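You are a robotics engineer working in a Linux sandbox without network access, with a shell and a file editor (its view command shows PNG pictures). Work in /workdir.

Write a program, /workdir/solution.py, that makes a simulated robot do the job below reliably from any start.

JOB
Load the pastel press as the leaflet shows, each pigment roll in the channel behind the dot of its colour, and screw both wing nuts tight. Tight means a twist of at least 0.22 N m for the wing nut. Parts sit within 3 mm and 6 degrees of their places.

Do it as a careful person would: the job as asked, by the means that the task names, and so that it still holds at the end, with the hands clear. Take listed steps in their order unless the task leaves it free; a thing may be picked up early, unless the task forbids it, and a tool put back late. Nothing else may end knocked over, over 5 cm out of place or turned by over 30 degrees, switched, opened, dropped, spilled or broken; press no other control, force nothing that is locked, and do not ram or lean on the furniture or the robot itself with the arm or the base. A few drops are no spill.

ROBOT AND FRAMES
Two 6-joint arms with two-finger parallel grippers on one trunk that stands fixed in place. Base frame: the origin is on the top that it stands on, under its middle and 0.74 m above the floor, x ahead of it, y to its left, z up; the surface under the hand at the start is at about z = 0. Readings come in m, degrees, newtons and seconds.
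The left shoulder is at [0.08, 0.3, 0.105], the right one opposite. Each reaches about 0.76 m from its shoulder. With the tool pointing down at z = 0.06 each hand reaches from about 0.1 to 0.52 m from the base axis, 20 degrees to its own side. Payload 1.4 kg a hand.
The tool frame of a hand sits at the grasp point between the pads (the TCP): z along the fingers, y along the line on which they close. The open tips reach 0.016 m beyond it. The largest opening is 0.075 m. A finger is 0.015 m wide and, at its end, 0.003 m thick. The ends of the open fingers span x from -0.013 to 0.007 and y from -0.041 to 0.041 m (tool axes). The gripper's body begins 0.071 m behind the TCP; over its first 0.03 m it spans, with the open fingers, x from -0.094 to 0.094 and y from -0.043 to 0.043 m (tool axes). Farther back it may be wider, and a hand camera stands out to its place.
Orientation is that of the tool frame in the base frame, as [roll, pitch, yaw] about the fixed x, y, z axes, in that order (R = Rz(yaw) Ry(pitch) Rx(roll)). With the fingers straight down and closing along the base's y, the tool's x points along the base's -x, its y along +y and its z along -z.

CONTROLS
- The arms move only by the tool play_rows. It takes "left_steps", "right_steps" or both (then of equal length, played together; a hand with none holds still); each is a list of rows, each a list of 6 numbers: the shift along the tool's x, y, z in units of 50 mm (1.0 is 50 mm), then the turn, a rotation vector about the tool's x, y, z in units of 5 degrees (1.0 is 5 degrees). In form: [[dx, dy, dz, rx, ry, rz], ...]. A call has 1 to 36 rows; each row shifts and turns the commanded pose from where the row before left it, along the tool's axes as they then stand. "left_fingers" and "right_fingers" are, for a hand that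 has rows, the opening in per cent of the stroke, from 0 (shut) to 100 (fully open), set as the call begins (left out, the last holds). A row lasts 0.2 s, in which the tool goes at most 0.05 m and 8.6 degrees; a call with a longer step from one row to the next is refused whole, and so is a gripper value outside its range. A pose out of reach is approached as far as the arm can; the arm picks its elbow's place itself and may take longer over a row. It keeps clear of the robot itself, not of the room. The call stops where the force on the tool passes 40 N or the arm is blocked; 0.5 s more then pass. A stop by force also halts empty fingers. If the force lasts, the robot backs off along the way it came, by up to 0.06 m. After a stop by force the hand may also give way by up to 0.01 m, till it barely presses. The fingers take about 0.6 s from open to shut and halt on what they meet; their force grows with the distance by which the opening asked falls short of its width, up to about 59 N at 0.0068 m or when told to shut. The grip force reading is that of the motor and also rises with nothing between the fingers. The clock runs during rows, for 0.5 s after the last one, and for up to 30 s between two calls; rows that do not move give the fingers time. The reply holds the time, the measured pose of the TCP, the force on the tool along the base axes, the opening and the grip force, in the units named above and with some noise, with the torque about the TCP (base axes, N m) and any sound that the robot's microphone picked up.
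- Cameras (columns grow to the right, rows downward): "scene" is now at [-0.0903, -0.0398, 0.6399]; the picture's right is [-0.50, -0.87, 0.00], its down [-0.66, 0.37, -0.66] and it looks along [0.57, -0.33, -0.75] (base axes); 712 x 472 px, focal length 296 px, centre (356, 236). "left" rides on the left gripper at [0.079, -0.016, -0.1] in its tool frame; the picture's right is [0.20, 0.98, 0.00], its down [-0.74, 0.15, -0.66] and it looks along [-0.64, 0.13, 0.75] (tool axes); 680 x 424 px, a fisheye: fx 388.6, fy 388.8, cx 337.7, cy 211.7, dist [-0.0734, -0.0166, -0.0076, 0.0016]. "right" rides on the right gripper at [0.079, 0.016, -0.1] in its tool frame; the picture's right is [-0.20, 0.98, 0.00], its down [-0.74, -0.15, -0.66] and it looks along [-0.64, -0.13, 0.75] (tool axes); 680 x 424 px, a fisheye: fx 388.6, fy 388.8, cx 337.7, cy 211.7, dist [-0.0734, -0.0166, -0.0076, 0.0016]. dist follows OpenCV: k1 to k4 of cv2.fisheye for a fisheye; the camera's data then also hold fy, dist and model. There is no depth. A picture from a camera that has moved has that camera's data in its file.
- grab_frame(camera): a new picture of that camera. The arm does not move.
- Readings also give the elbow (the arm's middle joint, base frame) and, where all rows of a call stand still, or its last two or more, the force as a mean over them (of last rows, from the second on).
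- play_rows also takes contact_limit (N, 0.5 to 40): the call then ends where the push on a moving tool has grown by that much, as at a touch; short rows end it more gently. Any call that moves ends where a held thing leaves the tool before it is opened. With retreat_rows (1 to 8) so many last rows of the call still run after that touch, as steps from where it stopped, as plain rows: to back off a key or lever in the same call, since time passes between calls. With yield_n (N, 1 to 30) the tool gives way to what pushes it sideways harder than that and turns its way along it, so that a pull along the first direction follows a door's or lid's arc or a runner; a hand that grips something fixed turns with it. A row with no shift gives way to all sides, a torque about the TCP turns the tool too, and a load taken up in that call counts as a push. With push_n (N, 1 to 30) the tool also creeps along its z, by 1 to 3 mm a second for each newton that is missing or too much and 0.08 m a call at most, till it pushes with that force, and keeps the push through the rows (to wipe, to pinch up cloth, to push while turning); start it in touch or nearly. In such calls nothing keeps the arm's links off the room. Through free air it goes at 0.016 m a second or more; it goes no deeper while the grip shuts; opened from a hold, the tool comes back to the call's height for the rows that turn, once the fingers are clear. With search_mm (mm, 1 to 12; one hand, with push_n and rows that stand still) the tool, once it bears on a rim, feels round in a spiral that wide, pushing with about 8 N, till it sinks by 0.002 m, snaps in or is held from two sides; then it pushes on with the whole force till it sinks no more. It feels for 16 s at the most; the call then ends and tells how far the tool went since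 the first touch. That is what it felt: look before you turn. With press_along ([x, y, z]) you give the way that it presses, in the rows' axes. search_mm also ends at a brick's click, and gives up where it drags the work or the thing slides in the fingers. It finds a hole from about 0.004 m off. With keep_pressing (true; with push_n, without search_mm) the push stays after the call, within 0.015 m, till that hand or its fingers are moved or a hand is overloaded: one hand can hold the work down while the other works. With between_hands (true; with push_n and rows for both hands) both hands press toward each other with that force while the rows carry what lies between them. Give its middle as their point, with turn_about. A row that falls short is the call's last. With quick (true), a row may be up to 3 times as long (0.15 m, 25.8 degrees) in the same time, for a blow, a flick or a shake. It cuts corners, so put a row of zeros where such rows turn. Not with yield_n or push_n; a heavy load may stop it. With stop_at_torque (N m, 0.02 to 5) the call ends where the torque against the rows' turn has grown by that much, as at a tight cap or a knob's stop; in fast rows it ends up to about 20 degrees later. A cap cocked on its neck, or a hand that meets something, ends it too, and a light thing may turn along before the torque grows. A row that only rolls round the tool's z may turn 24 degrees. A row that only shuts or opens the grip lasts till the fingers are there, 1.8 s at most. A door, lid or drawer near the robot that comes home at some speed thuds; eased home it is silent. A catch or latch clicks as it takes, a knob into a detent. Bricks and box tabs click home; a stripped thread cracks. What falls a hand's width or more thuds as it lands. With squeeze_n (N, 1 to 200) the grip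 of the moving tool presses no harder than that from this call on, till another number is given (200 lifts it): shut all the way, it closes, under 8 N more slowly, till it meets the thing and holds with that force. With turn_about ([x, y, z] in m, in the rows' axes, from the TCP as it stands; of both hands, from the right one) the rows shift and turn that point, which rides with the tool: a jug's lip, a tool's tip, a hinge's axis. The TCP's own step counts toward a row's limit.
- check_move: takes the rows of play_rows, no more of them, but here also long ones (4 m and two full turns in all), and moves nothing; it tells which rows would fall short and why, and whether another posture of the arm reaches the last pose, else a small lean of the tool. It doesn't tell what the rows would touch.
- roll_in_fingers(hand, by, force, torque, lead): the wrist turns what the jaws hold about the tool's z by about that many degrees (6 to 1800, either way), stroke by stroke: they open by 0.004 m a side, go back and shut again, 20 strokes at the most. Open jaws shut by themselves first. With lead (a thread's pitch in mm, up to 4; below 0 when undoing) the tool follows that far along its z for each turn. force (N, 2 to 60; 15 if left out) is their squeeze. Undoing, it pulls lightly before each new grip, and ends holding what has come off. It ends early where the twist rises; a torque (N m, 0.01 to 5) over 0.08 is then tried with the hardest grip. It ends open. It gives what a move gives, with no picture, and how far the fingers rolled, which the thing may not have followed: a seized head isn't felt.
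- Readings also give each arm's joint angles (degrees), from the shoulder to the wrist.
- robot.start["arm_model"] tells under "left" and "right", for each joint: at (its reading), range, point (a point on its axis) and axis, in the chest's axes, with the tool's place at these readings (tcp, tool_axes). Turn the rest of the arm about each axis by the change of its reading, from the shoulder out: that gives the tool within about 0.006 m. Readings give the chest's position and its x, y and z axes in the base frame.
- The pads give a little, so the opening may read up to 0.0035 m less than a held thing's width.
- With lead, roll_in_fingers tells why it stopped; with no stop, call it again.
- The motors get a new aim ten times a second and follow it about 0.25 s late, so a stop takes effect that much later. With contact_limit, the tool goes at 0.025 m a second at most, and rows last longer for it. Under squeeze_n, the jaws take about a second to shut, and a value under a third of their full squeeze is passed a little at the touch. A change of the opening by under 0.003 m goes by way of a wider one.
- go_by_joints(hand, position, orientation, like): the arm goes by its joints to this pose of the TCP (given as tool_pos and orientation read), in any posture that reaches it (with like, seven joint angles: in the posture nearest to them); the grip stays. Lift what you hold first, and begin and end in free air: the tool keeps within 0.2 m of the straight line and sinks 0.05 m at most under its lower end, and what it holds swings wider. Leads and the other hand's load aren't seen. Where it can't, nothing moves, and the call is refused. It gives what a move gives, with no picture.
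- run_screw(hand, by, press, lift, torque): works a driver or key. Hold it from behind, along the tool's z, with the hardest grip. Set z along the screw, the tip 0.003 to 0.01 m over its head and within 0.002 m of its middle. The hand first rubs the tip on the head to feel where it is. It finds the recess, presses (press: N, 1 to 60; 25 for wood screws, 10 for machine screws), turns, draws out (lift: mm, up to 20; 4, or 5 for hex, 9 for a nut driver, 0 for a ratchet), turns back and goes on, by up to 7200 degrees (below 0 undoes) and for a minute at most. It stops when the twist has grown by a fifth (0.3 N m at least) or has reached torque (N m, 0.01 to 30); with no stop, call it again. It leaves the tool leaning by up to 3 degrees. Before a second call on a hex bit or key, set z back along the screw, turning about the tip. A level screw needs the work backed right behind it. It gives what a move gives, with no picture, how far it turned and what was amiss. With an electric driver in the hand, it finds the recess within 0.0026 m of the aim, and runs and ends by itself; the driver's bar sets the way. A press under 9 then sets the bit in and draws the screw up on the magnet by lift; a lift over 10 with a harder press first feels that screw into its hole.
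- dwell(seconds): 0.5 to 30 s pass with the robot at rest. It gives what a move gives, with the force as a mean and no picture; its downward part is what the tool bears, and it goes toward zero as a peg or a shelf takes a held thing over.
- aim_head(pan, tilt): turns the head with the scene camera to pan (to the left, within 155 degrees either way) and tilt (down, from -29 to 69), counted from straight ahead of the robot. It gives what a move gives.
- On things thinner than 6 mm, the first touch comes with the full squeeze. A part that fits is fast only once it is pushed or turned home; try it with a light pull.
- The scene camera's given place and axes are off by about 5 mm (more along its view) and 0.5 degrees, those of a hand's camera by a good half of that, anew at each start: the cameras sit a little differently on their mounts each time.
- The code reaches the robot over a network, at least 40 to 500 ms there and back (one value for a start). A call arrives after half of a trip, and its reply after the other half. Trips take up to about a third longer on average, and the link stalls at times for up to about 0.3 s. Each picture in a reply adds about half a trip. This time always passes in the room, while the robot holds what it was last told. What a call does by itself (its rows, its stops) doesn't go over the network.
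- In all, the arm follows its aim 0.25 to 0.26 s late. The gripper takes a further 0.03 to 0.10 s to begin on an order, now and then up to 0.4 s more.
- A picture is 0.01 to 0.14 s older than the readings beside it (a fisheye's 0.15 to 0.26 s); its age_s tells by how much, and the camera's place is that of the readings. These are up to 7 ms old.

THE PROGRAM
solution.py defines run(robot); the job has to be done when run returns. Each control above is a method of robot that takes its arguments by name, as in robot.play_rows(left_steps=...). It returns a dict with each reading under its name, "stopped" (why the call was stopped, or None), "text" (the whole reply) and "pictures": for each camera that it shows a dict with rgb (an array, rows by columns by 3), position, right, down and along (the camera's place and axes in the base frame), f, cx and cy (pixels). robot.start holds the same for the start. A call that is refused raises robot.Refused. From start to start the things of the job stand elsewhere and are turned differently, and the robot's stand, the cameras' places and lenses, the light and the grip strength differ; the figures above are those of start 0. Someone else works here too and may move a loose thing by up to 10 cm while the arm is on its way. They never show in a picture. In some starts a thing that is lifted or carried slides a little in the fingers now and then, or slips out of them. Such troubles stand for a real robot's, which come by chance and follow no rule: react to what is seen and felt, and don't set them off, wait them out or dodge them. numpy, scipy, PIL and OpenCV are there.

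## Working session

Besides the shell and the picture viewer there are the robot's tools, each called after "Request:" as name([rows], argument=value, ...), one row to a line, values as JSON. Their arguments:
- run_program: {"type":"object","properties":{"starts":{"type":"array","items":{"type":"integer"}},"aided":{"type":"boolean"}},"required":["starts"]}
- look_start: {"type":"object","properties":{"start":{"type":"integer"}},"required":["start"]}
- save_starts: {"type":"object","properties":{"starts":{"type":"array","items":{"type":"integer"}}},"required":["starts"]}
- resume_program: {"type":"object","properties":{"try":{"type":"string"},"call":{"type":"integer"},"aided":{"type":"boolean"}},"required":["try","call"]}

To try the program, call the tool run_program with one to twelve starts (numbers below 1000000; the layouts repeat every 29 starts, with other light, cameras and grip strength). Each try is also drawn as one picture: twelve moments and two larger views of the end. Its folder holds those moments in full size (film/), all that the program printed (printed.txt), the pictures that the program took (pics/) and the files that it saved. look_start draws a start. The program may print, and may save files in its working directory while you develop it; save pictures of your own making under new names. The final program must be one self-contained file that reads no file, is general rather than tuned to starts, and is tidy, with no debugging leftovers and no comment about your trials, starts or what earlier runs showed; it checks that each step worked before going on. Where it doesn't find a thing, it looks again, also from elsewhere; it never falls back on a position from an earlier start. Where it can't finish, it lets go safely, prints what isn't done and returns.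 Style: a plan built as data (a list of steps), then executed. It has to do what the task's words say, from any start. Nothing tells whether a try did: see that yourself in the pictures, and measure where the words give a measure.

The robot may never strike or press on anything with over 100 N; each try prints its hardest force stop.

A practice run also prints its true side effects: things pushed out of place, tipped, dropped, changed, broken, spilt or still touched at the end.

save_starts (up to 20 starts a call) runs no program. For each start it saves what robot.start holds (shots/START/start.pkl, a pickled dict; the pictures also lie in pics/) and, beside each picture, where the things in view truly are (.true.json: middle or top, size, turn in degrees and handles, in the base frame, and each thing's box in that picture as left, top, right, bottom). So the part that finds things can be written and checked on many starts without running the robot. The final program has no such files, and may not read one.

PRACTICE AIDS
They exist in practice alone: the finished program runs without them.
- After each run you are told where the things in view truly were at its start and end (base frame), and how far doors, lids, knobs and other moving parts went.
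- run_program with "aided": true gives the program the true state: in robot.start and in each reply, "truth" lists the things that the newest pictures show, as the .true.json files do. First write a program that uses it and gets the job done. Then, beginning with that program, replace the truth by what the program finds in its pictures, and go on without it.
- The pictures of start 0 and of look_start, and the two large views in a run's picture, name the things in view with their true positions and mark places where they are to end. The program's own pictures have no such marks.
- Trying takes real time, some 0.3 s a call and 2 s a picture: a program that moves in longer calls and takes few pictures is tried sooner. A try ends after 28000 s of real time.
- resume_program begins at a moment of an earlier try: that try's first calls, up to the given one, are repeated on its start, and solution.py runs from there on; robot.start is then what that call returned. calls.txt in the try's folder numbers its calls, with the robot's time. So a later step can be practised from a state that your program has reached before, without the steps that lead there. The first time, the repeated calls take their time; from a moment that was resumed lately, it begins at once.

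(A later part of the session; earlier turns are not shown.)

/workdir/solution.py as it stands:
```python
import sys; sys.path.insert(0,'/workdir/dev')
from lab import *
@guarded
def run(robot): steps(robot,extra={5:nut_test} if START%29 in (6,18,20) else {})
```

```bash
cd /workdir; cat src/70_moulds.py src/80_nuts.py
```

```text
# -------------------------------------------------------------------------------------- moulds

HOOK = np.array([4.4, 0, 13.4]) * MM    # the point of the shut fingers that goes into a mould's hole
HOOK_FORCE = 4.5                        # N
PULL_STEP = 10 * MM


def facing_out(hand, place):
    """A part's place, turned end for end if that makes its x axis point away from the arm's foot."""
    return place @ flat_pose(0, 0, np.pi * (np.cos(yaw_of(place) - hand.bearing(place[:3, 3])) < 0))


def mould_grasps(job, mould):
    """The tool poses, in the mould's axes, with which the arm can set it on the studs; the best first."""
    hand, grasps = job.hand, []
    seat = facing_out(hand, raised(job.press(), mould.seat))
    for along, lean in grid((-30, -15, 0), np.arange(5, 50, 5), 0)[:, :2]:
        grasp = shift(along * MM) @ tips_down(lean * DEG, 3.5 * MM)
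        if all(hand.gap(raised(seat, rise) @ grasp, OPEN, LEAFLET + (mould.name,)) > 0
               for rise in (0, STUD_TOP + 18 * MM - mould.seat)):
            grasps.append((abs(lean - 27) + abs(along + 15) / 3, len(grasps), grasp))
    return [grasp for _, _, grasp in sorted(grasps)]


def grasp_for(job, mould, place, grasps, ignore=LEAFLET):
    """The first of the grasps that the arm can take, and lift from, with the mould at that place."""
    hand, place = job.hand, facing_out(job.hand, place)
    for grasp in grasps:
        further = shift(*about_z(hand.bearing(place[:3, 3])) @ (6 * MM, 0, 45 * MM))
        if hand.reach(further @ place @ grasp) is not None and hand.gap(place @ grasp, OPEN, ignore + (mould.name,)) > 0:
            return grasp


def hook_pose(hand, point, axes):
    """The tool with its hook at a point; `axes` are its turn from the bearing, its lean and its roll."""
    R = pointing(hand.bearing(point) + axes[0], *axes[1:])
    return pose(R, point - R @ HOOK)


def hook_axes(job, point, options):
    """Of some ways of holding the tool with its hook at a point, the best for being plain and having room."""
    strains, best = np.abs(options - (0, 35 * DEG, 0)) @ (0.3, 2, 0.4) / DEG, (-np.inf, None)
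    for strain, axes in zip(np.sort(strains), options[np.argsort(strains)]):
        if 28 - strain < best[0]:
            break
        room = job.hand.grasp_gap(hook_pose(job.hand, point + 7 * MM * UP, axes), 0, LEAFLET) / MM
        if room > 8 and 2 * min(room, 14) - strain > best[0]:
            best = (2 * min(room, 14) - strain, axes)
    return best[1]


def dragged(place, hook, direction):
    """Where a mould gets to as the point `hook` of it is drawn one step that way."""
    lever, step = place[:3, :3] @ (*hook[:2], 0), about_z(direction) @ (PULL_STEP, 0, 0)
    turn = cross(lever, step)[2] / (lever @ lever + (51 * MM) ** 2)
    return flat_pose(*(place[:3, 3] + lever + step)[:2], yaw_of(place) + turn, place[2, 3]) @ shift(-hook[0], -hook[1])


def awkwardness(hand, place):
    """How far out a mould lies, with what its lying crosswise costs in reach."""
    crosswise = abs(np.sin(yaw_of(place) - hand.bearing(place[:3, 3])))
    return np.linalg.norm(place[:2, 3] - hand.arm.foot) + 0.12 * crosswise ** 2


def plan_pull(job, mould, grasps):
    """Search for a way of drawing a mould to where it can be grasped, or at least nearer.

    Gives the point to hook, in the mould's axes, and each step's place of the mould and axes of the tool.
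    """
    hand, to_press, lying = job.hand, inverse(job.press()), job.place(mould)
    on_table = lying[2, 3] < 3 * MM and tilt_of(lying) < 3 * DEG
    start = flat_pose(*lying[:2, 3], yaw_of(lying), 0 if on_table else BOARD_TOP)
    rim = np.vstack([grid(np.linspace(-83, 83, 12), (-29, 29), 4), grid((-83, 83), (-10, 10), 4)]) * MM
    rim, floor = np.column_stack([rim, np.zeros(len(rim))]), ("table", mould.name) + (() if on_table else ("board",))
    least_gap = min(10 * MM, job.room.gap(moved_balls(start, rim), floor) - MM)

    def overhang(place, hook):
        return 0 if on_table else max(-15 * MM, *(beyond_board(apply(to_press @ place, point)) for point in (hook, 0 * hook)))

    def slides(place, hook):
        return job.room.gap(moved_balls(place, rim), floor) > least_gap and overhang(place, hook) <= overhang(start, hook) + MM

    def easy(place):
        out = about_z(hand.bearing(place[:3, 3])) @ (12 * MM, 0, 0)
        near_by = [shift(*out) @ place @ flat_pose(0, 0, turn) for turn in (-7 * DEG, 7 * DEG)]
        return all(grasp_for(job, mould, other, grasps[::2]) is not None for other in (*near_by, place))
    ways = grid(np.arange(-30, 31, 15), np.arange(35, 76, 5), (0, -25, 25, -50, 50, -70, 70, -90, 90)) * DEG
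    changes, order = grid((0, -5, 5), (0, -2.5, 2.5), (0, -8, 8)) * DEG, count()
    queue = [(0, next(order), 0, hook, None, start, ways[side * ways[:, 2] >= 0], ())
             for hook in mould.hooks for side in (-1, 1)]
    best, seen = (awkwardness(hand, start) - 15 * MM, None, None), set()
    while queue and len(seen) < 4000:
        _, _, cost, hook, direction, place, options, steps = heappop(queue)
        cell = (*hook, *np.rint(place[:2, 3] / (8 * MM)), round(yaw_of(place) / (8 * DEG)), options[:, 2].mean() > 0)
        if steps and cell in seen:
            continue
        seen.add(cell)
        job.room.put(mould.name, place, mould.low, mould.high)
        axes = hook_axes(job, apply(place, hook), options) if slides(place, hook) else None
        if axes is None:
            continue
        steps = (*steps, (place, axes))
        if len(steps) > 1 and easy(place):
            best = (0, hook, steps)
            break
        best = min(best, (awkwardness(hand, place) + cost / 10, hook, steps), key=lambda option: option[0])
        for way in np.arange(0, 360, 22.5) * DEG if direction is None else direction + np.array([0, -22.5, 22.5]) * DEG:
            after = dragged(place, hook, way)
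            spent = cost + PULL_STEP * (0.3 + 0.1 * (way != direction) + max(0, axes[1] / DEG - 50) / 25)
            heappush(queue, (spent + awkwardness(hand, after), next(order), spent, hook, way, after, axes + changes, steps))
    job.furnish()
    if best[1] is None:
        raise Trouble(f"the {mould.name} is out of the arm's reach")
    DEV(job, None, "pull plan", seen=len(seen), solved=best[0] == 0, hook=best[1] / MM, axes=best[2][0][1] / DEG, steps=len(best[2]))
    return best[1:]


def pull_closer(job, mould, grasps):
    """Hook a fingertip into the mould and draw it to where it can be grasped."""
    hand = job.hand

    def target(place):
        return hook_pose(hand, apply(place, hook), steps[0][1])
    for heights in ((45 * MM,), (30 * MM, 16 * MM)):
        hook, steps = plan_pull(job, mould, grasps)
        poses = [hook_pose(hand, apply(place, hook), axes) for place, axes in steps]
        make_way(job, poses[::3])
        close_in(job, mould, target, heights, 0)
    start = target(job.place(mould))
    poses = [shift(*apply(start, HOOK) - apply(poses[0], HOOK)) @ stage for stage in poses]
    hand.arrive(raised(start, 8 * MM), 0.8 * MM, HOOK)
    DEV(job, None, "over hole", miss=hand.miss(raised(start, 8 * MM), HOOK))
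    hand.move(start, 2 * MM, free=False)
    hand.bear(HOOK_FORCE * UP, HOOK)
    hand.run([hand.arm.solve(start)[0]] * 2, free=False)
    DEV(job, None, "hooked", miss=hand.miss(start, HOOK), F=hand.force())
    drag, reached, aim = 0.6 * (HOOK_FORCE + 7 * mould.mass), 0, start
    for _ in range(len(poses)):
        goal = min(reached + 2, len(poses) - 1)
        way = unit(hand.miss(poses[goal], HOOK)[:3] * (1, 1, 0))
        hand.bear(HOOK_FORCE * UP - drag * way, HOOK)
        hand.run(hand.straight(aim, poses[goal], 6 * MM), free=False)
        aim, miss = poses[goal], hand.miss(poses[goal], HOOK)[:3]
        DEV(job, None, "pulling", goal=goal, lag=miss @ way / MM, drag=drag, miss=hand.miss(aim, HOOK))
        if miss[2] > 12 * MM or drag > 9:
            break
        drag = max(1.0, drag + 50 * miss @ way)
        reached = goal if miss @ way < 12 * MM else reached
        job.note(mould, steps[reached][0])
        if reached == len(poses) - 1:
            break
    let_go(job, 0)


def holes_off(job, mould, height):
    """How far each of a mould's holes is from its stud's axis at that height."""
    holes = grid((-STUD_X, STUD_X), 0, 0)
    return apply(inverse(facing_out(job.hand, job.press())) @ facing_out(job.hand, job.place(mould)), holes) - holes - height * UP


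def is_seated(job, mould):
    return np.abs(holes_off(job, mould, mould.seat)).max() < 4 * MM


def fit_mould(job, mould):
    """Bring a mould within grasp if need be, pick it up and lower it over the studs."""
    grasps = mould_grasps(job, mould)
    for _ in range(6):
        locate(job, mould)
        if is_seated(job, mould):
            break
        grasp = grasp_for(job, mould, job.place(mould), grasps, ())
        if grasp is None:
            grasp = grasp_for(job, mould, job.place(mould), grasps)
        if grasp is None:
            pull_closer(job, mould, grasps)
            continue
        job.note(mould, facing_out(job.hand, job.place(mould)))
        make_way(job, [job.place(mould) @ grasp])
        pick(job, mould, lambda place: place @ grasp, (45 * MM, 22 * MM), mould.JAWS)
        check_hold(job, job.hand.look())
        set_on_studs(job, mould)
        break
    else:
        raise Trouble(f"the {mould.name} cannot be brought within grasp")
    job.note(mould, raised(job.press(), mould.seat))
    mould.fitted = True


def set_on_studs(job, mould):
    hand = job.hand

    def at(height, aside=0.0):
        return facing_out(hand, job.press()) @ shift(0, aside, height) @ inverse(job.held)
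    beside = max((at(STUD_TOP + 18 * MM, aside) for aside in (-55 * MM, 55 * MM)), key=hand.gap)
    if hand.gap(beside) > 8 * MM:
        hand.go(beside, margin=15 * MM)
        check_hold(job, job.look())
    hand.go(at(STUD_TOP + 12 * MM), margin=15 * MM)
    check_hold(job, job.look())
    for aside in np.array([0, 0, 1.2, -1.2, 0]) * MM:
        for _ in range(3):
            hand.arrive(at(STUD_TOP + 3.5 * MM, aside), 0.6 * MM, job.held[:3, 3])
            check_hold(job, job.look())
            DEV(job, None, "over studs", off=holes_off(job, mould, STUD_TOP) / MM)
            if np.abs(holes_off(job, mould, STUD_TOP)[:, :2] - (0, aside)).max() < 0.9 * MM:
                break
        hand.move(at(STUD_TOP - 14 * MM, aside), 2 * MM, free=False)
        DEV(job, None, "threading", off=holes_off(job, mould, STUD_TOP) / MM, F=hand.force())
        if holes_off(job, mould, STUD_TOP)[:, 2].max() < -6 * MM:
            break
        hand.move(at(STUD_TOP + 8 * MM), 3 * MM, free=False)
    else:
        raise Trouble(f"the {mould.name} does not go onto the studs")
    hand.move(at(mould.seat - 4 * MM), 3 * MM, free=False)
    DEV(job, None, "down", off=holes_off(job, mould, mould.seat) / MM, F=hand.force())
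    let_go(job, OPEN, 45 * MM)
    job.note(mould, raised(job.press(), mould.seat))
    if not job.track(mould, job.look(), spread([2, 2, 4], [2, 2, 2])):
        raise Trouble(f"the {mould.name} does not show in the press")
    DEV(job, None, "seated", off=holes_off(job, mould, mould.seat) / MM)
    if not is_seated(job, mould):
        raise Trouble(f"the {mould.name} has not gone all the way down")


# ---------------------------------------------------------------------------------------- nuts

PITCH = 1.25 * MM
OVER_WINGS = 28 * MM          # the fingertips pass over the wings this much higher than they grip
ROUND_WINGS = 55 * MM         # and clear them at this opening
WING_PLAY = 21 * DEG          # with the hub between the pads, the wings meet them at this angle
WRIST = 10.0                  # N m that the wrist gives for each radian by which it trails
SNUG, TIGHT = 0.35, 0.6       # N m: what a grip on the wings' ends can give, and what is aimed at


def on_stud(job, end, heading, height):
    """The place of a level nut on the axis of the stud at one end of the press."""
    return flat_pose(*apply(job.press(), (end * STUD_X, 0, 0))[:2], heading, height)


def turning_ranges(job, nut, end, heights):
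    """The runs of headings over which the hand can work a nut, as (lean, lowest, highest); the handiest first."""
    hand, ranges = job.hand, []
    headings = hand.bearing(on_stud(job, end, 0, 0)[:3, 3]) + np.arange(-90, 91, 5) * DEG
    for lean in np.arange(15, 61, 5) * DEG:
        def free(heading):
            targets = (on_stud(job, end, heading, height) @ tips_down(lean, 3 * MM) for height in heights)
            return all(hand.grasp_gap(target, ROUND_WINGS, (nut.name, ("stud", end))) > 6 * MM for target in targets)
        runs = [list(run) for ok, run in groupby(headings, free) if ok]
        ranges += [(lean, run[0], run[-1]) for run in runs if len(run) > 3]
    return sorted(ranges, key=lambda run: abs(run[0] - 30 * DEG) - min(run[2] - run[1], 160 * DEG))


def best_stroke(nut_yaw, ranges):
    """The stroke that turns a nut farthest: lean, first and last heading, and how the wings stand to the first.

    Fingers that close with the wings about along them take the hub; with the wings about across
    they take the wings' ends. In between they would wedge, or turn the nut back.
    """
    options = []
    for rank, (lean, low, high) in enumerate(ranges):
        for first in np.arange(high, low + 9 * DEG, -2.5 * DEG):
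            wings = (nut_yaw - first + 15 * DEG) % np.pi - 15 * DEG
            if wings < 55 * DEG or abs(wings - np.pi / 2) < 15 * DEG:
                gain = first - low + (max(0, wings - WING_PLAY) if wings < 55 * DEG else 0)
                options.append((gain - 2 * DEG * rank, lean, first, low, wings))
    if not options:
        raise Trouble("the hand cannot get a grip on a wing nut")
    return max(options)[1:]


def see_on_stud(job, nut, end):
    """Measure how a nut on a stud is turned and how high it sits."""
    view, before = job.look(), job.place(nut)
    job.screen(view, nut)
    places = [on_stud(job, end, yaw_of(before) + turn, before[2, 3]) for turn in np.arange(4) * np.pi / 4]
    fit = best_fit(search_edges(view, nut_outline, place, spread([1.2, 1.2, 1.5], [0.5, 0.5, 20]), 300, 2) for place in places)
    DEV(job, view, "on stud", [(nut_outline, fit.place)], fit=fit, now=untwist(inverse(levelled(before)) @ fit.place), z=fit.place[2, 3] / MM, yaw=yaw_of(fit.place) / DEG % 180)
    if not nut.shows_in(fit):
        nut.fitted = False
        raise Trouble(f"the {nut.name} does not show on its stud")
    job.note(nut, on_stud(job, end, yaw_of(fit.place), fit.place[2, 3]))


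def free_spot(job, part):
    """A place on the board, within easy reach and near a part, that has room round it."""
    points = apply(job.press(), grid(np.arange(-330, 331, 15), np.arange(-105, 106, 15), 20) * MM)
    room = job.room.gaps(np.column_stack([points, np.zeros(len(points))]), ("table", "board", part.name))
    out, away = (np.linalg.norm(points[:, :2] - point[:2], axis=1) for point in (job.hand.arm.foot, job.place(part)[:3, 3]))
    return points[np.argmax(np.minimum(room, 50 * MM) - 0.5 * np.maximum(0, np.abs(out - 0.33) - 0.07) - 0.05 * away), :2]


def stand_up(job, nut):
    """Take a nut that lies on its side by the ends of its wings, tip the hand over and set the nut down."""
    hand, jaws, spot = job.hand, nut.BY_WING_ENDS, free_spot(job, nut)
    corners, leans = np.vstack(NUT_BODIES) * MM, np.arange(-40, 61, 5) * DEG

    def astride(lean, side, place):
        wings = apply(place, (0, 0, 14 * MM))
        return flat_pose(*wings[:2], yaw_of(place) + side, apply(place, corners)[:, 2].min()) @ tips_down(lean, 1.5 * MM)

    def set_down(lean, heading, held):
        turned = pose(pointing(heading, lean))
        lowest = min(apply(turned @ held, corners)[:, 2].min(), apply(turned, FINGER[:3] * MM)[:, 2].min())
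        return shift(*spot - (turned @ held)[:2, 3], BOARD_TOP + 2 * MM - lowest) @ turned

    def room_at(target):
        return min(hand.grasp_gap(stage, jaws.opening, (nut.name,)) for stage in (raised(target, 2 * MM), raised(target, 30 * MM)))
    options = []
    ends = [(lean, swing) for lean in leans for swing in np.arange(-90, 91, 45) * DEG
            if room_at(pose(pointing(hand.bearing(spot) + swing, lean), (*spot, BOARD_TOP + 18 * MM))) > 0]
    for lean, side, askew in grid(leans, (-np.pi / 2, np.pi / 2), (0, -20 * DEG, 20 * DEG)):
        grasp = astride(lean, side + askew, job.place(nut))
        room, held = min(room_at(grasp), 6 * MM), inverse(grasp) @ job.place(nut)
        for last_lean, swing in ends if room > -8 * MM else ():
            tilt = tilt_of(set_down(last_lean, hand.bearing(spot) + swing, held) @ held)
            merit = 2 * room / MM - max(tilt / DEG, 15) / 2 - abs(swing) - abs(askew) / DEG
            options.append((merit, tilt, lean, side + askew, last_lean, swing))
    if not options:
        raise Trouble(f"the {nut.name} lies where it cannot be stood up")
    merit, tilt, lean, side, last_lean, swing = max(options)
    DEV(job, None, "stand up", merit=merit, tilt=tilt / DEG, lean=lean / DEG, last=last_lean / DEG, swing=swing / DEG, spot_xy=spot)
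    pick(job, nut, partial(astride, lean, side), (45 * MM, 22 * MM), jaws)
    target = set_down(last_lean, hand.bearing(spot) + swing, job.held)
    hand.go(raised(target, 25 * MM), margin=15 * MM)
    DEV(job, hand.look(), "tipped nut", [(nut_outline, job.place(nut))])
    hand.move(raised(target, -2 * MM), 3 * MM, free=False)
    let_go(job, 66 * MM)
    job.note(nut, flat_pose(*spot, yaw_of(job.place(nut)), BOARD_TOP))


def start_nut(job, nut, end):
    """Pick up a nut, set it on a stud and give it its first turn."""
    hand = job.hand
    ranges = turning_ranges(job, nut, end, (STUD_TOP - 8 * MM, STUD_TOP + 15 * MM))
    if not ranges:
        raise Trouble("the stud is out of the arm's reach")
    options = [(*clearest_grasp(job, nut, [tips_down(lean, 2 * MM)]), low, high) for lean, low, high in ranges]
    merit, grasp, low, high = max(options, key=lambda option: min(option[0], 5 * MM))
    DEV(job, None, "nut plan", merit=merit / MM, lean=180 - tilt_of(grasp) / DEG, span=(high - low) / DEG)
    job.note(nut, job.place(nut) @ flat_pose(0, 0, np.pi * (grasp[0, 2] < 0)))
    grasp = flat_pose(0, 0, np.pi * (grasp[0, 2] < 0)) @ grasp
    pick(job, nut, lambda place: levelled(place) @ grasp, (45 * MM, 22 * MM), nut.JAWS)
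    check_hold(job, hand.look())

    def at(heading, height, aside=(0, 0)):
        return on_stud(job, end, heading, STUD_TOP + height) @ shift(*aside) @ inverse(job.held)
    hand.go(hand.above(at(high, 0), 25 * MM), margin=15 * MM)
    check_hold(job, job.look())
    hand.move(at(high, 8 * MM), 5 * MM)
    for aside in np.array([(0, 0), (0, 0), (1.5, 0), (-1.5, 0), (0, 1.5), (0, -1.5), (3, 0), (-3, 0)]) * MM:
        check_hold(job, job.look())
        hand.arrive(at(high, 3 * MM, aside), 0.5 * MM, job.held[:3, 3])
        hand.move(at(high, -10 * MM, aside), 1.5 * MM, free=False)
        DEV(job, None, "nut down", now=untwist(inverse(on_stud(job, end, high, STUD_TOP)) @ job.place(nut)), F=hand.force())
        if job.place(nut)[2, 3] < STUD_TOP - 2.5 * MM:
            break
        hand.move(at(high, 8 * MM), 3 * MM, free=False)
    else:
        raise Trouble(f"the {nut.name} does not go onto its stud")
    path = [hand.arm.solve(at(heading, -10 * MM))[0] for heading in np.linspace(high, low, 2 + int((high - low) / (6 * DEG)))]
    job.release()
    nut.fitted = True
    hand.run(path, free=False)
    job.note(nut, on_stud(job, end, low, STUD_TOP - 4.5 * MM))
    let_go(job, ROUND_WINGS, OVER_WINGS)


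def stroke(job, nut, end, ranges):
    """Grip a nut afresh and turn it on; gives the twist that it took."""
    hand = job.hand

    def at(heading):
        return on_stud(job, end, heading, max(job.place(nut)[2, 3], NUT_SEAT)) @ tips_down(lean, 3 * MM)

    def turn(headings, **options):
        try:
            hand.run([hand.arm.solve(at(heading))[0] for heading in headings], free=False, **options)
        except Stop as stop:
            if "torque" not in str(stop):
                raise
            return headings[-1] + wrap(yaw_of(hand.tool() @ inverse(at(headings[-1])))), 0.0
        return headings[-1], -WRIST * hand.miss(at(headings[-1]))[5]
    lean, first, low, wings = best_stroke(yaw_of(job.place(nut)), ranges)
    hand.go(hand.above(at(first), OVER_WINGS), ROUND_WINGS, 8 * MM)
    see_on_stud(job, nut, end)
    lean, first, low, wings = best_stroke(yaw_of(job.place(nut)), ranges)
    if np.abs(hand.miss(at(first))[3:]).max() > 8 * DEG:
        hand.go(hand.above(at(first), OVER_WINGS), ROUND_WINGS, 8 * MM)
    hand.move(at(first), 7 * MM, free=False)
    by_hub = wings < 55 * DEG
    sweep = np.linspace(first, low, 2 + int((first - low) / (7.5 * DEG)))
    heading, twist_now = turn([first] * 2 + list(sweep), opening=0, stop_at_torque=SNUG)
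    DEV(job, None, "   swept", left=(heading - low) / DEG, twist=twist_now, T=hand.torque()[2], opening=hand.opening() / MM)
    while heading > low + 2 * DEG and twist_now < (TIGHT if by_hub else SNUG):
        heading, twist_now = turn(np.linspace(heading, max(low, heading - (6 if twist_now > 0.2 else 9) * DEG), 3)[1:])
        DEV(job, None, "   turn", left=(heading - low) / DEG, twist=twist_now, T=hand.torque()[2], opening=hand.opening() / MM)
    wings = WING_PLAY if by_hub and twist_now > 0.2 else min(wings, WING_PLAY) if by_hub else wings
    job.note(nut, on_stud(job, end, heading + wings, job.place(nut)[2, 3] - PITCH * (first - heading) / (2 * np.pi)))
    DEV(job, None, "stroke", lean=lean / DEG, wings=wings / DEG, turned=(first - heading) / DEG, twist=twist_now)
    let_go(job, ROUND_WINGS, OVER_WINGS)
    return twist_now


def tighten(job, nut, end):
    """Turn a nut on, stroke by stroke, till it is down and tight."""
    ranges, snug = turning_ranges(job, nut, end, (NUT_SEAT + 2 * MM, STUD_TOP + 10 * MM)), 0
    DEV(job, None, "ranges", ranges=np.array([(lean, high - low) for lean, low, high in ranges[:4]]) / DEG)
    for _ in range(100):
        twist_now = stroke(job, nut, end, ranges)
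        snug += twist_now > SNUG
        if twist_now > TIGHT or snug > 2:
            see_on_stud(job, nut, end)
            if job.place(nut)[2, 3] > NUT_SEAT + 2.5 * MM:
                raise Trouble(f"the {nut.name} binds before it is down")
            return
    raise Trouble(f"the {nut.name} does not come tight")


def fit_nut(job, nut, far):
    """Screw a nut tight on the stud that is farther from the arm, or on the nearer one."""
    end = int(np.sign(np.cos(yaw_of(job.press()) - job.hand.bearing(job.press()[:3, 3])))) * (1 if far else -1)
    bearing = job.hand.bearing(on_stud(job, end, 0, 0)[:3, 3])
    make_way(job, [on_stud(job, end, bearing + turn, NUT_SEAT) @ tips_down(40 * DEG, 0) for turn in (-20 * DEG, 0, 20 * DEG)])
    for _ in range(5):
        if nut.fitted:
            return tighten(job, nut, end)
        locate(job, nut)
        if tilt_of(job.place(nut)) > 40 * DEG:
            stand_up(job, nut)
        elif np.linalg.norm((job.place(nut) - on_stud(job, end, 0, 0))[:2, 3]) < 6 * MM:
            nut.fitted = True
        else:
            start_nut(job, nut, end)
    raise Trouble(f"the {nut.name} does not stay upright")
```

```bash
cd /workdir; cat src/37_parts.py src/90_plan.py
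```

```text
# --------------------------------------------------------------------------------------- parts

def colour_masks(view, press):
    """Which pixels have the colour of which part, with the grey board taken as neutral."""
    red, green, blue = log_colours(view, 1.0)
    ratios = np.dstack([red - green, green - blue, blue])
    board = view.project(apply(press, grid(np.arange(-360, 361, 20), np.arange(-140, 141, 20), 10) * MM))
    board = board[view.shows(board)]
    grey = np.median(view.sample(board, ratios), 0) if len(board) > 30 else np.array([0, 0, 5.1])
    red, yellow, light = np.moveaxis(ratios - np.clip(grey, (-0.15, -0.15, 4.7), (0.15, 0.15, 5.3)), 2, 0)
    white = (light > 0.2) & (yellow < 0.15) & (light > np.percentile(light[~view.hidden], 99.7) - 0.16)
    return {"red": red > 0.55, "blue": (yellow < -0.3) & (red < -0.2), "yellow": (yellow > 0.7) & (light + yellow > -0.9),
            "brass": (yellow > 0.36) & (red < 0.6 * yellow), "white": white, "ground": (light > -0.25) & ~white,
            "steel": (np.abs(red - 0.03) < 0.09) & (np.abs(yellow - 0.04) < 0.11) & (light < -0.18) & (light > -1.1)}


def patches(view, mask, room, radius, area):
    """Where a ball of that radius would rest to make one of a mask's patches that is about as large as `area`."""
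    mask = cv2.morphologyEx((mask & ~view.hidden).astype(np.uint8), cv2.MORPH_CLOSE, np.ones((5, 5), np.uint8))
    _, _, stats, centres = cv2.connectedComponentsWithStats(mask)
    found = []
    for floor in (0, BOARD_TOP, 18 * MM, BED_TOP, LOWER_SEAT + LOWER_HEIGHT, NUT_SEAT):
        points = view.on_plane(centres[1:], floor + radius)
        ranges = np.linalg.norm(points - view.pose[:3, 3], axis=1)
        sizes = stats[1:, cv2.CC_STAT_AREA] * (ranges / view.focal[0]) ** 2 / area
        found += [point for point in points[(ranges < 0.42) & (sizes > 0.3) & (sizes < 2.2)]
                  if abs(room.gap(np.array([(*point, radius)]))) < 5 * MM]
    return found


def tumbled(place):
    return tilt_of(place) > 14 * DEG


def tips_down(lean, clearance):
    """A leaning tool astride the origin, with its fingertips `clearance` above it."""
    R = pointing(0, lean)
    return pose(R, (-(R @ (0, 0, 11 * MM))[0], 0, clearance - (FINGER[:3] * MM @ R[2]).min()))


class Jaws(NamedTuple):
    """How far the fingers open for a grip, what they read once they hold, and their squeeze in N."""
    opening: float
    width: float
    squeeze: float


class Part:
    """A loose part of the press: its look, its box in mm, and its place in the press's axes.

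    A part that was not where it was expected counts as upset: it may lie in some odd way.
    """

    def __init__(self, name, shape, colour, low, high, mass):
        self.name, self.shape, self.colour, self.mass = name, shape, colour, mass
        self.low, self.high = np.array(low, float), np.array(high, float)
        self.middle = (self.low + self.high) / 2 * MM
        self.spot, self.fitted, self.upset = None, False, False

    def search(self, view, masks, room):
        """The fits of this part wherever the view shows something like it."""
        fits = [search_edges(view, self.shape, place, doubt, 600, 3) for place, doubt in self.guesses(view, masks, room)]
        fits = [fit_edges(view, self.shape, fit.place if tumbled(fit.place) else levelled(fit.place),
                          self.doubt(fit.place), fit.place, (3, 2, 2)) for fit in fits]
        return [fit for fit in fits if self.shows_in(fit) and self.coloured(view, masks, fit.place)]

    def doubt(self, place):
        """How far from that place the part is looked for."""
        return spread([5, 5, 5], [8, 8, 8]) if tumbled(place) else self.LYING

    def settled(self, place, eye, room):
        return place

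    def coloured(self, view, masks, place):
        """Whether the view has the part's colour at enough of the points that must have it."""
        pixels = view.project(apply(place, self.core))
        return view.sample(pixels, masks[self.colour].astype(np.float32))[view.shows(pixels)].sum() >= 4

    def shows_in(self, fit, hemmed_in=False):
        """Whether a fit is good enough; less is asked where fingers or a mould cover much of the part."""
        return fit.share > (0.3 if hemmed_in else self.LEAST_SHARE) and fit.count > self.LEAST_COUNT

    def balls(self):
        radius = (self.high - self.low).min() / 2
        corners = zip(self.low + radius, self.high - radius)
        centres = grid(*(np.linspace(a, b, 1 + int(np.ceil((b - a) / (2 * radius)))) for a, b in corners))
        return np.column_stack([centres, np.full(len(centres), radius)]) * MM


class Mould(Part):
    LYING, HELD = spread([8, 8, 4], [3, 2.5, 5]), spread([2.5, 1, 2.5], [2, 3, 1])
    LEAST_SHARE, LEAST_COUNT = 0.5, 50
    JAWS = Jaws(OPEN, 57.8 * MM, 200)

    def __init__(self, name, shape, colour, height, seat, mass, channels_up):
        super().__init__(name, shape, colour, (-83, -29, 0), (83, 29, height / MM), mass)
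        self.height, self.seat = height, seat
        channel_ends = grid((-CHANNEL_PITCH, CHANNEL_PITCH), (-18 * MM, 18 * MM), height)
        self.hooks = [*grid((-STUD_X, STUD_X), 0, height), *(channel_ends if channels_up else ())]
        self.core = grid((-58, -52, 52, 58), (-18, 0, 18), height / MM) * MM

    def guesses(self, view, masks, room):
        """Where the view shows an oblong of the mould's colour with board or table round it."""
        image = cv2.GaussianBlur(np.dstack([masks[self.colour], masks["ground"]]).astype(np.float32), (0, 0), 1.5)
        along, across, top = (-70, -52, -17, 17, 52, 70), (-14, 14), self.height / MM + 7
        inner, outer = (np.vstack([grid(along, (-29 - way, 29 + way), top), grid((-83 - way, 83 + way), across, top)])
                        for way in (-9, 11))

        def merit(places):
            (a, a_shows), (b, b_shows) = (sample_at(view, image, points, places) for points in (inner, outer))
            return (a_shows * (a[..., 0] - 0.5 + b_shows * a[..., 0] * (b[..., 1] - b[..., 0]))).mean(1)
        middle = view.on_plane(view.centre - (0, 90), top * MM)[:2]
        places = best_places(merit, 3, (0.016, 0.016, 7.5 * DEG), (*middle - 0.3, 0), (*middle + 0.3, np.pi))
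        good = merit(np.array([(*place[:2, 3], yaw_of(place)) for place in places])) > (0.1 if self.upset else 0.4)
        places = [raised(place, 7 * MM) for place, ok in zip(places, good) if ok]
        found = [(place, spread([6, 6, 4], [4, 3, 3])) for place in places]
        for place in places * self.upset:
            for nearer, pitch in grid((0.06, 0.16), (-18, 0, 18), 0)[:, :2]:
                propped = shift(*nearer * (view.pose - place)[:3, 3]) @ place @ pose(about_y(pitch * DEG))
                found.append((propped, spread([8, 8, 8], [12, 8, 6])))
        return found


class Roll(Part):
    LYING, HELD = spread([5, 5, 6], [6, 0.01, 10]), spread([2.5, 0.3, 2.5], [2, 0.01, 2])
    LEAST_SHARE, LEAST_COUNT = 0.55, 15
    JAWS = Jaws(58 * MM, 44.4 * MM, 10)

    def __init__(self, colour):
        super().__init__(colour + " roll", partial(roll_outline, colour), colour, (-8, -22.5, -8), (8, 22.5, 8), 0.015)
        self.core = grid(0, (-17, -8, 0, 8, 17), 0) * MM

    def guesses(self, view, masks, room):
        points = patches(view, masks[self.colour], room, ROLL_RADIUS, 2 * ROLL_RADIUS * ROLL_LENGTH)
        return [(flat_pose(*point[:2], yaw, point[2]), spread([4, 4, 6], [12 if self.upset else 4, 0.01, 15]))
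                for point in points for yaw in np.arange(4) * np.pi / 4]

    def doubt(self, place):
        return self.LYING

    def settled(self, place, eye, room):
        """A roll that seems to hover is farther along the line of sight than it looks."""
        ray, hover = place[:3, 3] - eye, room.gap(np.array([(*place[:3, 3], ROLL_RADIUS)]), (self.name,))
        return shift(*ray * 0.65 * hover / -ray[2]) @ place if -3 * MM < hover < 9 * MM else place


class Nut(Part):
    LYING, HELD = spread([5, 5, 4], [1, 1, 10]), spread([1.5, 0.3, 1.5], [1, 2, 2])
    LEAST_SHARE, LEAST_COUNT = 0.65, 20
    JAWS, BY_WING_ENDS = Jaws(40 * MM, 16.5 * MM, 200), Jaws(56 * MM, 39.5 * MM, 15)

    def __init__(self, name):
        super().__init__(name, nut_outline, "brass", (-20.5, -9, 0), (20.5, 9, 25), 0.02)
        self.core = np.vstack([grid((-15, 15), 0, (14, 19)), grid((-7, 7), 0, 7)]) * MM

    def guesses(self, view, masks, room):
        standing = [(about_z(k * np.pi / 4), spread([4, 4, 3], [1, 1, 15])) for k in range(4)]
        fallen = [(about_z(k * np.pi / 5) @ about_x(100 * DEG), spread([3, 3, 3], [14, 14, 14])) for k in range(10)]
        return [(pose(R, point) @ shift(z=-10 * MM), doubt) for R, doubt in standing + fallen * self.upset
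                for point in patches(view, masks[self.colour], room, 10 * MM, 500 * MM ** 2)]


# ---------------------------------------------------------------------------------------- plan

ATTEMPTS = 5


def recover(job):
    """After a step has failed: put back what is still in the fingers, and draw the hand clear."""
    hand, part = job.hand, job.holding
    if hand is None:
        return
    if job.still_holds():
        back = job.press() @ job.taken_at
        hand.move(hand.above(hand.tool(), 60 * MM), 6 * MM, free=False)
        hand.go(hand.above(back, 30 * MM), margin=15 * MM)
        hand.move(back, 4 * MM, free=False)
    elif part is not None:
        fallen = levelled(job.place(part))
        job.release()
        job.note(part, raised(fallen, BOARD_TOP - part.low[2] * MM - fallen[2, 3]))
    let_go(job, min(OPEN, max(hand.opening() + 15 * MM, ROUND_WINGS)), 45 * MM)


def park(job):
    job.hand.grip(OPEN)
    job.hand.run(job.hand.route(job.hand.lifted(job.hand.joints(), 0.22), 15 * MM))


def plan(job):
    first, second = job.nuts
    return [
        ("find the press", find_press),
        ("find the leaflet", locate_leaflet),
        ("calibrate the hand", calibrate),
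        ("read the dots", read_dots),
        ("look over the parts", survey),
        ("set the lower mould on the studs", fit_mould, job.lower),
        ("lay the first roll", lay_roll),
        ("lay the second roll", lay_roll),
        ("lay the third roll", lay_roll),
        ("check the rolls", check_rolls),
        ("set the upper mould on the studs", fit_mould, job.upper),
        ("screw the far wing nut tight", fit_nut, first, True),
        ("screw the near wing nut tight", fit_nut, second, False),
        ("try the far wing nut again", fit_nut, first, True),
        ("try the near wing nut again", fit_nut, second, False),
        ("take the hand away", park),
    ]


def carry_out(job, name, step, *arguments):
    """Do one step, trying again after a failure; tells whether it worked."""
    for _ in range(ATTEMPTS):
        try:
            step(job, *arguments)
            return True
        except (Trouble, job.robot.Refused) as trouble:
            print(f"{name}: {trouble}")
            DEV(job, None, "TROUBLE", why=f"{name}: {trouble}")
        for _ in range(2):
            try:
                recover(job)
                break
            except (Trouble, job.robot.Refused) as trouble:
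                print(f"while drawing back: {trouble}")
                DEV(job, None, "TROUBLE", why=f"recover: {trouble}")
    return False


def run(robot):
    job = Job(robot)
    steps = plan(job)
    for index, step in enumerate(steps):
        if not carry_out(job, *step):
            print("Not done: " + "; ".join(name for name, *_ in steps[index:]))
            return
    print("The press is loaded and both wing nuts are tight.")
```

```bash
cd /workdir; cat dev/dv.py dev/ed.py dev/dbg.py dev/zoom.py dev/pulls.py; cat src/75_rolls.py; ls runs | tail -15; cat /tmp/pinch.py
```

```text
"""dev helpers"""
import sys,glob,pickle,json,os
sys.path.insert(0,'/workdir/dev')
from crop import crop,tile
def source(): return ''.join(open(f).read() for f in sorted(glob.glob('/workdir/src/*.py')))
exec(compile(source(),'/workdir/dev/_all.py','exec'))
open('/workdir/dev/_all.py','w').write(source())
def DEV(*a,**k): pass
np.set_printoptions(suppress=True,linewidth=200,precision=2)
def draw(view,items,k=2,margin=15,gamma=.7,full=False,text=None):
    im=cv2.resize((255*(view.rgb[...,::-1]/255.)**gamma).astype(np.uint8),None,fx=k,fy=k,interpolation=cv2.INTER_CUBIC); A=[]
    for (shape,place),col in zip(items,[(255,0,255),(0,255,0),(0,128,255),(255,255,0)]*5):
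        _,uv,_,_=seen_edges(view,shape,place); A.append(uv)
        for u in uv: cv2.circle(im,tuple(((u+.5)*k).astype(int)),1,col,-1)
    uv=np.vstack(A) if A else []
    if not full and len(uv):
        lo=(np.clip(uv.min(0)-margin,0,[view.width,view.height])*k).astype(int); hi=(np.clip(uv.max(0)+margin,0,[view.width,view.height])*k).astype(int)
        im=im[lo[1]:hi[1],lo[0]:hi[0]].copy()
    if text: cv2.putText(im,text,(3,13),0,0.45,(0,255,255),1)
    return im
def start_of(s): return pickle.load(open(f'/workdir/shots/{s}/start.pkl','rb'))
def truth_of(s):
    T={}
    for c in ['scene','left','right']:
        for t in json.load(open(f'/workdir/shots/{s}/pics/000_{c}.true.json'))['things']: T[(t['name'],tuple(t['centre']))]=t
    return list(T.values())
def six(T): u=untwist(T); return np.r_[u[:3]/MM,u[3:]/DEG]
def sub(f,a,b,n=1):
    f='/workdir/src/'+f if not f.startswith('/') else f
    s=open(f).read(); assert s.count(a)>=1,(f,a); assert n==0 or s.count(a)==1,('many',f,a); open(f,'w').write(s.replace(a,b))
import sys,glob,cv2,numpy as np
sys.path.insert(0,'/workdir/dev')
from crop import tile
# dbg.py glob scale [x0 y0 x1 y1 in original px]
fs=sum([sorted(glob.glob(g)) for g in sys.argv[1].split(',')],[]); k=float(sys.argv[2]); L=[]
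for f in fs:
    im=cv2.imread(f); s=im.shape[1]/680
    if len(sys.argv)>3: x0,y0,x1,y1=[int(float(a)*s) for a in sys.argv[3:7]]; im=im[y0:y1,x0:x1]
    im=cv2.resize(im,None,fx=k/s,fy=k/s,interpolation=cv2.INTER_AREA if k<s else cv2.INTER_CUBIC); cv2.putText(im,f.split('start')[-1].replace('/dbg','').replace('/pics','')[:-4],(3,im.shape[0]-5),0,.45,(0,255,255),1); L.append(im)
cv2.imwrite('/workdir/v/a.png',tile(L,1900))
# zoom.py 'run:call,run:call' k : crop round the fitted outline
from lab import *
SH={'red':partial(roll_outline,'red'),'yellow':partial(roll_outline,'yellow'),'blue':partial(roll_outline,'blue'),'nut':nut_outline,'stud':nut_outline,'lower':lower_outline,'upper':upper_outline}
def shape_of(tag): return next((s for k,s in SH.items() if k in tag),press_outline)
def view_of(spec):
    r,c=spec.split(':'); d=glob.glob(f'/workdir/runs/{r}' if '_' in r else f'/workdir/runs/*_start{r}'); return load_view(f'{sorted(d)[-1]}/views/{int(c):04d}.pkl')
if __name__=='__main__':
    L=[]
    for spec in sys.argv[1].split(','):
        v,kw=view_of(spec); L.append(draw(v,[(shape_of(kw['tag']),p) for p in kw['items']],k=float(sys.argv[2]),margin=int(sys.argv[3]) if len(sys.argv)>3 else 20,gamma=.8,text=spec+' '+kw['tag']))
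    cv2.imwrite('/workdir/v/a.png',tile(L,1900))
from lab import *
def mock(s):
    st=start_of(s); T=truth_of(s); b=[t for t in T if t['name']=='press work board']
    b=b[0] if b else dict(centre=[.45,-.257,.011],yaw=135)
    class R: start=st; n=0; truth={}
    job=Job(R); press=flat_pose(*b['centre'][:2],b['yaw']*DEG); job.hand=Hand(R,'left' if press[1,3]>0 else 'right',job.room,press)
    k=0
    for t in T:
        P=flat_pose(*t['centre'][:2],t['yaw']*DEG,t['centre'][2])
        if t['name']=='leaflet': job.leaflet=job.first_leaflet=inverse(press)@flat_pose(*t['centre'][:2],t['yaw']*DEG)@shift(0,-.0965)
        for p in job.parts:
            if NAMES[p.name]==t['name'] and p.spot is None: p.spot=inverse(press)@P@shift(*-p.middle); break
    job.furnish(); return job
if __name__=='__main__':
  dv.DEV=lambda *a,**k:None
  ims=[]
  for s in eval(sys.argv[1]):
    job=mock(s); hand=job.hand; foot=hand.arm.foot; im=np.full((380,380,3),255,np.uint8); k=620; c=apply(job.press(),(-.15,0,0))
    def px(p): return (int(190-(p[1]-c[1])*k),int(190-(p[0]-c[0])*k))
    def box(P,a,b,col,w=1): cv2.polylines(im,[np.array([px(p) for p in apply(P,[(-a,-b,0),(a,-b,0),(a,b,0),(-a,b,0)])])],True,col,w,cv2.LINE_AA)
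    for r in (.5,.6,.7): cv2.circle(im,px(foot),int(r*k),(200,200,200),1)
    box(job.press(),.38,.15,(0,0,0)); box(job.press()@shift(0,-.006),.111,.061,(0,0,0)); line=f'{s:2d}'
    for m,col in ((job.lower,(0,160,0)),(job.upper,(160,0,160))):
        t0=time.time(); G=mould_grasps(job,m); box(job.place(m),.083,.029,col,2); line+=f' | {m.name[:5]} {len(G)} grasps:'
        for n in range(4):
            g=grasp_for(job,m,job.place(m),G)
            if g is not None: line+=f" grasp lean {np.arccos(-g[2,2])/DEG:.0f} sheet {hand.gap(facing_out(hand,job.place(m))@g,OPEN,[x for x in job.room.boxes if x not in LEAFLET])/MM:.0f}"; break
            try: hook,st=plan_pull(job,m,G); axes=st[0][1]; place=st[-1][0]; poses=[hook_pose(hand,apply(p,hook),a) for p,a in st]
            except Trouble as e: line+=' '+str(e); break
            line+=f' pull {len(poses)-1}cm h{abs(hook[0])/MM:.0f} {(axes/DEG).round().astype(int)} sheet {min(hand.gap(p,0,[x for x in job.room.boxes if x not in LEAFLET]) for p in poses)/MM:.0f}'; job.note(m,place); box(place,.083,.029,col); cv2.polylines(im,[np.array([px(apply(p,HOOK)) for p in poses])],False,(0,0,255),1,cv2.LINE_AA)
        line+=f' ({time.time()-t0:.0f}s)'; job.note(m,raised(job.press(),m.seat))
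    print(line,flush=True); cv2.putText(im,str(s),(5,20),0,.7,(0,0,0),2); ims.append(im)
  cv2.imwrite(sys.argv[2],tile(ims,1900))
# --------------------------------------------------------------------------------------- rolls

ROLL_GRASPS = [pose(pointing(0, lean * DEG)) @ shift(z=-back * MM)
               for back in (12.5, 17) for lean in (15, 5, 25, -5, 35, -15, 45)]


def read_dots(job):
    """Tell from the dots on the bed which channel takes which colour."""
    channels = np.array([-1, 0, 1]) * CHANNEL_PITCH
    for turn in np.array([0, 25, -25]) * DEG:
        view = look_at(job, apply(job.press(), (0, DOT_Y, BED_TOP)), 0.22, turn)
        if view is None:
            continue
        pixels = view.project(apply(job.press(), grid(channels, DOT_Y, BED_TOP)))
        red, green, blue = (view.sample(pixels, image).ravel() for image in log_colours(view, 1.5))
        tints = {"red": red - green, "yellow": green - blue, "blue": blue - red}
        job.channels = {colour: channels[tint.argmax()] for colour, tint in tints.items()}
        DEV(job, None, "dots", **tints)
        if view.shows(pixels).all() and len(set(job.channels.values())) == 3 and all(
                tint.max() - np.median(tint) > 0.15 for tint in tints.values()):
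            return
    raise Trouble("the dots on the bed do not show")


def channel_of(job, roll):
    """Where a roll belongs."""
    return facing_out(job.hand, job.press() @ shift(job.channels[roll.colour], 0, job.upper.seat))


def lies_in_channel(job, roll):
    ends = apply(inverse(channel_of(job, roll)) @ job.place(roll), grid(0, (-0.02, 0.02), 0))
    DEV(job, None, "in channel", off=ends / MM)
    return np.abs(np.abs(ends) - (0, 0.02, 0)).max() < 3.5 * MM


def lay_roll(job):
    """Of the rolls still to go, take the one with most room round it and lay it in its channel."""
    hand, waiting = job.hand, [roll for roll in job.rolls if not roll.fitted]
    for roll in waiting:
        if roll.spot is None:
            locate(job, roll)
    roll = max(waiting, key=lambda roll: clearest_grasp(job, roll, ROLL_GRASPS)[0])
    locate(job, roll)
    if not lies_in_channel(job, roll):
        merit, grasp = clearest_grasp(job, roll, ROLL_GRASPS)
        free_merit, free_grasp = clearest_grasp(job, roll, ROLL_GRASPS, LEAFLET)
        if merit < min(0, free_merit - 3 * MM) and make_way(job, [job.place(roll) @ free_grasp]):
            merit, grasp = clearest_grasp(job, roll, ROLL_GRASPS)
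        DEV(job, None, "grasp " + roll.name, merit=merit / MM, lean=180 - tilt_of(grasp) / DEG)
        pick(job, roll, lambda place: place @ grasp, (35 * MM, 15 * MM), roll.JAWS)
        check_hold(job, hand.look())
        set_in_channel(job, roll)
    job.note(roll, channel_of(job, roll))
    roll.fitted = True


def check_rolls(job):
    """Look at all three channels once more, and lay anew what is not in its own."""
    view = look_at(job, apply(job.press(), job.upper.seat * UP), 0.2)
    for roll in job.rolls:
        roll.fitted = view is not None and job.track(roll, view, Roll.LYING / 4) and lies_in_channel(job, roll)
        if roll.fitted:
            job.note(roll, channel_of(job, roll))
    while not all(roll.fitted for roll in job.rolls):
        lay_roll(job)


def set_in_channel(job, roll):
    hand = job.hand

    def at(height, spin):
        return raised(channel_of(job, roll), height) @ spin @ inverse(job.held)

    def merit(spin):
        room = min(hand.grasp_gap(at(height, spin), OPEN, (roll.name,)) for height in (12 * MM, 50 * MM))
        handy = pointing(yaw_of(channel_of(job, roll)), 20 * DEG)
        return min(room, 12 * MM) - 8 * MM * np.linalg.norm(rotation_vector(handy.T @ at(0, spin)[:3, :3]))
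    spin = max((pose(about_z(flip) @ about_y(turn)) for flip in (0, np.pi) for turn in np.arange(0, 360, 5) * DEG), key=merit)
    DEV(job, None, "spin", merit=merit(spin) / MM, lean=180 - tilt_of(at(0, spin)) / DEG)
    hand.go(at(50 * MM, spin), margin=15 * MM)
    check_hold(job, job.look())
    hand.move(at(18 * MM, spin), 8 * MM)
    check_hold(job, job.look())
    touch = max(0.0, job.upper.seat - apply(at(0, spin), FINGER[:3] * MM)[:, 2].min())
    hand.arrive(at(max(touch + 4 * MM, 9 * MM), spin), 0.7 * MM, job.held[:3, 3])
    hand.move(at(touch - 5 * MM, spin), 2 * MM, free=False)
    DEV(job, None, "roll down", miss=hand.miss(at(0, spin), job.held[:3, 3]), touch=touch / MM)
    let_go(job, 60 * MM)
    job.note(roll, channel_of(job, roll))
    if not job.track(roll, job.look(), spread([3, 3, 3], [4, 0.01, 4])) or not lies_in_channel(job, roll):
        raise Trouble(f"the {roll.name} does not lie in its channel")


026_start164
026_start167
026_start170
027_start174
027_start179
027_start180
027_start183
027_start185
027_start187
027_start188
027_start189
027_start190
027_start192
027_start194
027_start198
import sys; sys.path.insert(0,'/workdir/dev')
from pulls import *
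dv.DEV=lambda *a,**k:None
job=mock(0); hand=job.hand
for L in range(30,81,5):
    r=max(r for r in np.arange(.5,.85,.002) if hand.reach(shift(hand.arm.foot[0]+r,hand.arm.foot[1],.022)@pose(pointing(0,L*DEG))@shift(-.0064,0,-.0155)) is not None); print(L,round(r,3),end='; ')
print()
for s in range(29):
    job=mock(s); hand=job.hand; line=f'{s:2d}'
    for m in (job.lower,job.upper):
        P=facing_out(hand,job.place(m)); G=mould_grasps(job,m)
        r=np.linalg.norm(P[:2,3]-hand.arm.foot); off=wrap(yaw_of(P)-hand.bearing(P[:3,3]))/DEG
        line+=f' | r {r:.3f} off {off:4.0f} '
        if grasp_for(job,m,P,G) is not None: line+='direct'.ljust(34); continue
        best=(-9,)
        for along,L,ask in grid((-74,-60,-45,-30),np.arange(10,61,5),(0,-12,12,-22,22)):
            T=P@flat_pose(along*MM,0,ask*DEG,m.height-11*MM)@tips_down(L*DEG,0)
            g=hand.grasp_gap(T,OPEN,LEAFLET+(m.name,))
            if hand.reach(raised(T,.01)) is None: continue
            best=max(best,(min(g,.012)/MM-abs(ask)/5-abs(along)/50-L/100,g/MM,along,L,ask))
        line+=('none' if best[0]==-9 else 'gap %3.0f along %3.0f L %2.0f ask %3.0f'%best[1:]).ljust(34)
    print(line)
```

View /workdir/start0/pics/000_scene.png

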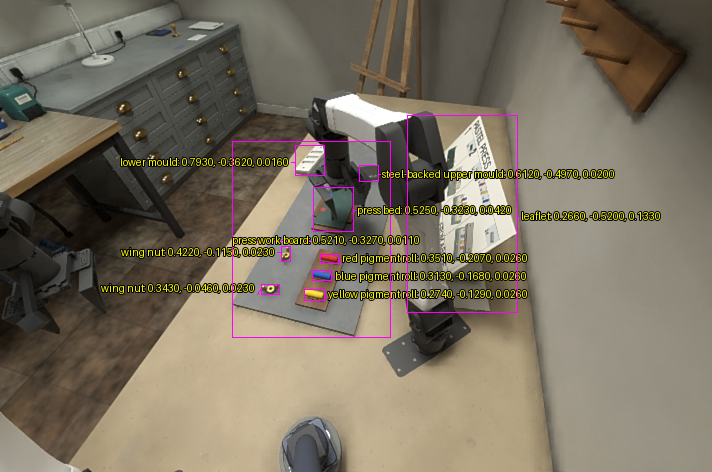

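```bash
cd /workdir; cat > dev/build.py <<'E'
"""concatenate src into solution.py without the DEV lines"""
import glob,re,sys,ast
text=''.join(open(f).read() for f in sorted(glob.glob('/workdir/src/*.py')))
text=''.join(l for l in text.splitlines(True) if not l.lstrip().startswith('DEV('))
text=re.sub(r'\n{4,}','\n\n\n',text).rstrip()+'\n'
ast.parse(text); assert 'DEV' not in text
open(sys.argv[1] if len(sys.argv)>1 else '/workdir/solution.py','w').write(text); print(len(text.splitlines()),'lines')
E
python dev/build.py /tmp/sol.py; python -m pyflakes /tmp/sol.py 2>&1 | head; cd dev; time python /tmp/pinch.py
```

```text
2227 lines
python3.13: No module named pyflakes
30 0.588; 35 0.612; 40 0.634; 45 0.658; 50 0.68; 55 0.7; 60 0.718; 65 0.736; 70 0.75; 75 0.764; 80 0.774; 
 0 | r 0.736 off  -47 none                               | r 0.586 off  -89 none                              
 1 | r 0.675 off  -83 none                               | r 0.584 off   17 direct                            
 2 | r 0.719 off  -73 none                               | r 0.560 off   -4 direct                            
 3 | r 0.674 off  -10 gap  18 along -45 L 40 ask   0     | r 0.667 off    9 direct                            
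 4 | r 0.594 off   64 gap  24 along -30 L 45 ask -12     | r 0.556 off    3 direct                            
 5 | r 0.715 off  -51 none                               | r 0.575 off   45 direct                            
 6 | r 0.724 off  -71 none                               | r 0.539 off    3 direct                            
 7 | r 0.508 off  -81 gap  30 along -30 L 20 ask  12     | r 0.646 off   22 direct                            
 8 | r 0.532 off  -52 direct                             | r 0.557 off  -30 direct                            
 9 | r 0.630 off   37 gap  23 along -60 L 35 ask   0     | r 0.746 off   -9 none                              
10 | r 0.698 off  -69 none                               | r 0.619 off  -63 gap  16 along -30 L 45 ask  22    
11 | r 0.687 off  -20 gap  22 along -45 L 45 ask   0     | r 0.768 off  -39 none                              
12 | r 0.707 off   26 gap  14 along -74 L 45 ask -12     | r 0.356 off  -15 direct                            
13 | r 0.616 off  -50 gap  13 along -45 L 40 ask  12     | r 0.745 off   77 none                              
14 | r 0.723 off   86 none                               | r 0.533 off  -50 direct                            
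15 | r 0.710 off   83 none                               | r 0.632 off   77 none                              
16 | r 0.759 off   84 none                               | r 0.677 off  -59 none                              
17 | r 0.526 off  -14 direct                             | r 0.707 off  -13 gap  12 along -60 L 45 ask  12    
18 | r 0.730 off   11 none                               | r 0.643 off   68 gap   1 along -30 L 55 ask -22    
19 | r 0.667 off  -39 gap  24 along -74 L 45 ask   0     | r 0.719 off   40 gap   3 along -74 L 50 ask -22    
20 | r 0.741 off  -57 none                               | r 0.512 off   63 direct                            
21 | r 0.679 off  -53 none                               | r 0.548 off  -75 gap  38 along -30 L 40 ask  12    
22 | r 0.565 off  -49 direct                             | r 0.564 off  -18 direct                            
23 | r 0.689 off  -10 gap  17 along -60 L 40 ask   0     | r 0.489 off   29 direct                            
24 | r 0.644 off   -3 direct                             | r 0.738 off   31 none                              
25 | r 0.699 off    9 gap  14 along -45 L 45 ask   0     | r 0.711 off   59 none                              
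26 | r 0.715 off  -82 none                               | r 0.633 off  -46 gap  16 along -60 L 45 ask   0    
27 | r 0.634 off   32 direct                             | r 0.583 off  -48 direct                            
28 | r 0.648 off   -2 direct                             | r 0.705 off   35 gap  16 along -74 L 45 ask -22    
real	0m11.903s
user	0m9.618s
sys	0m0.299s
```

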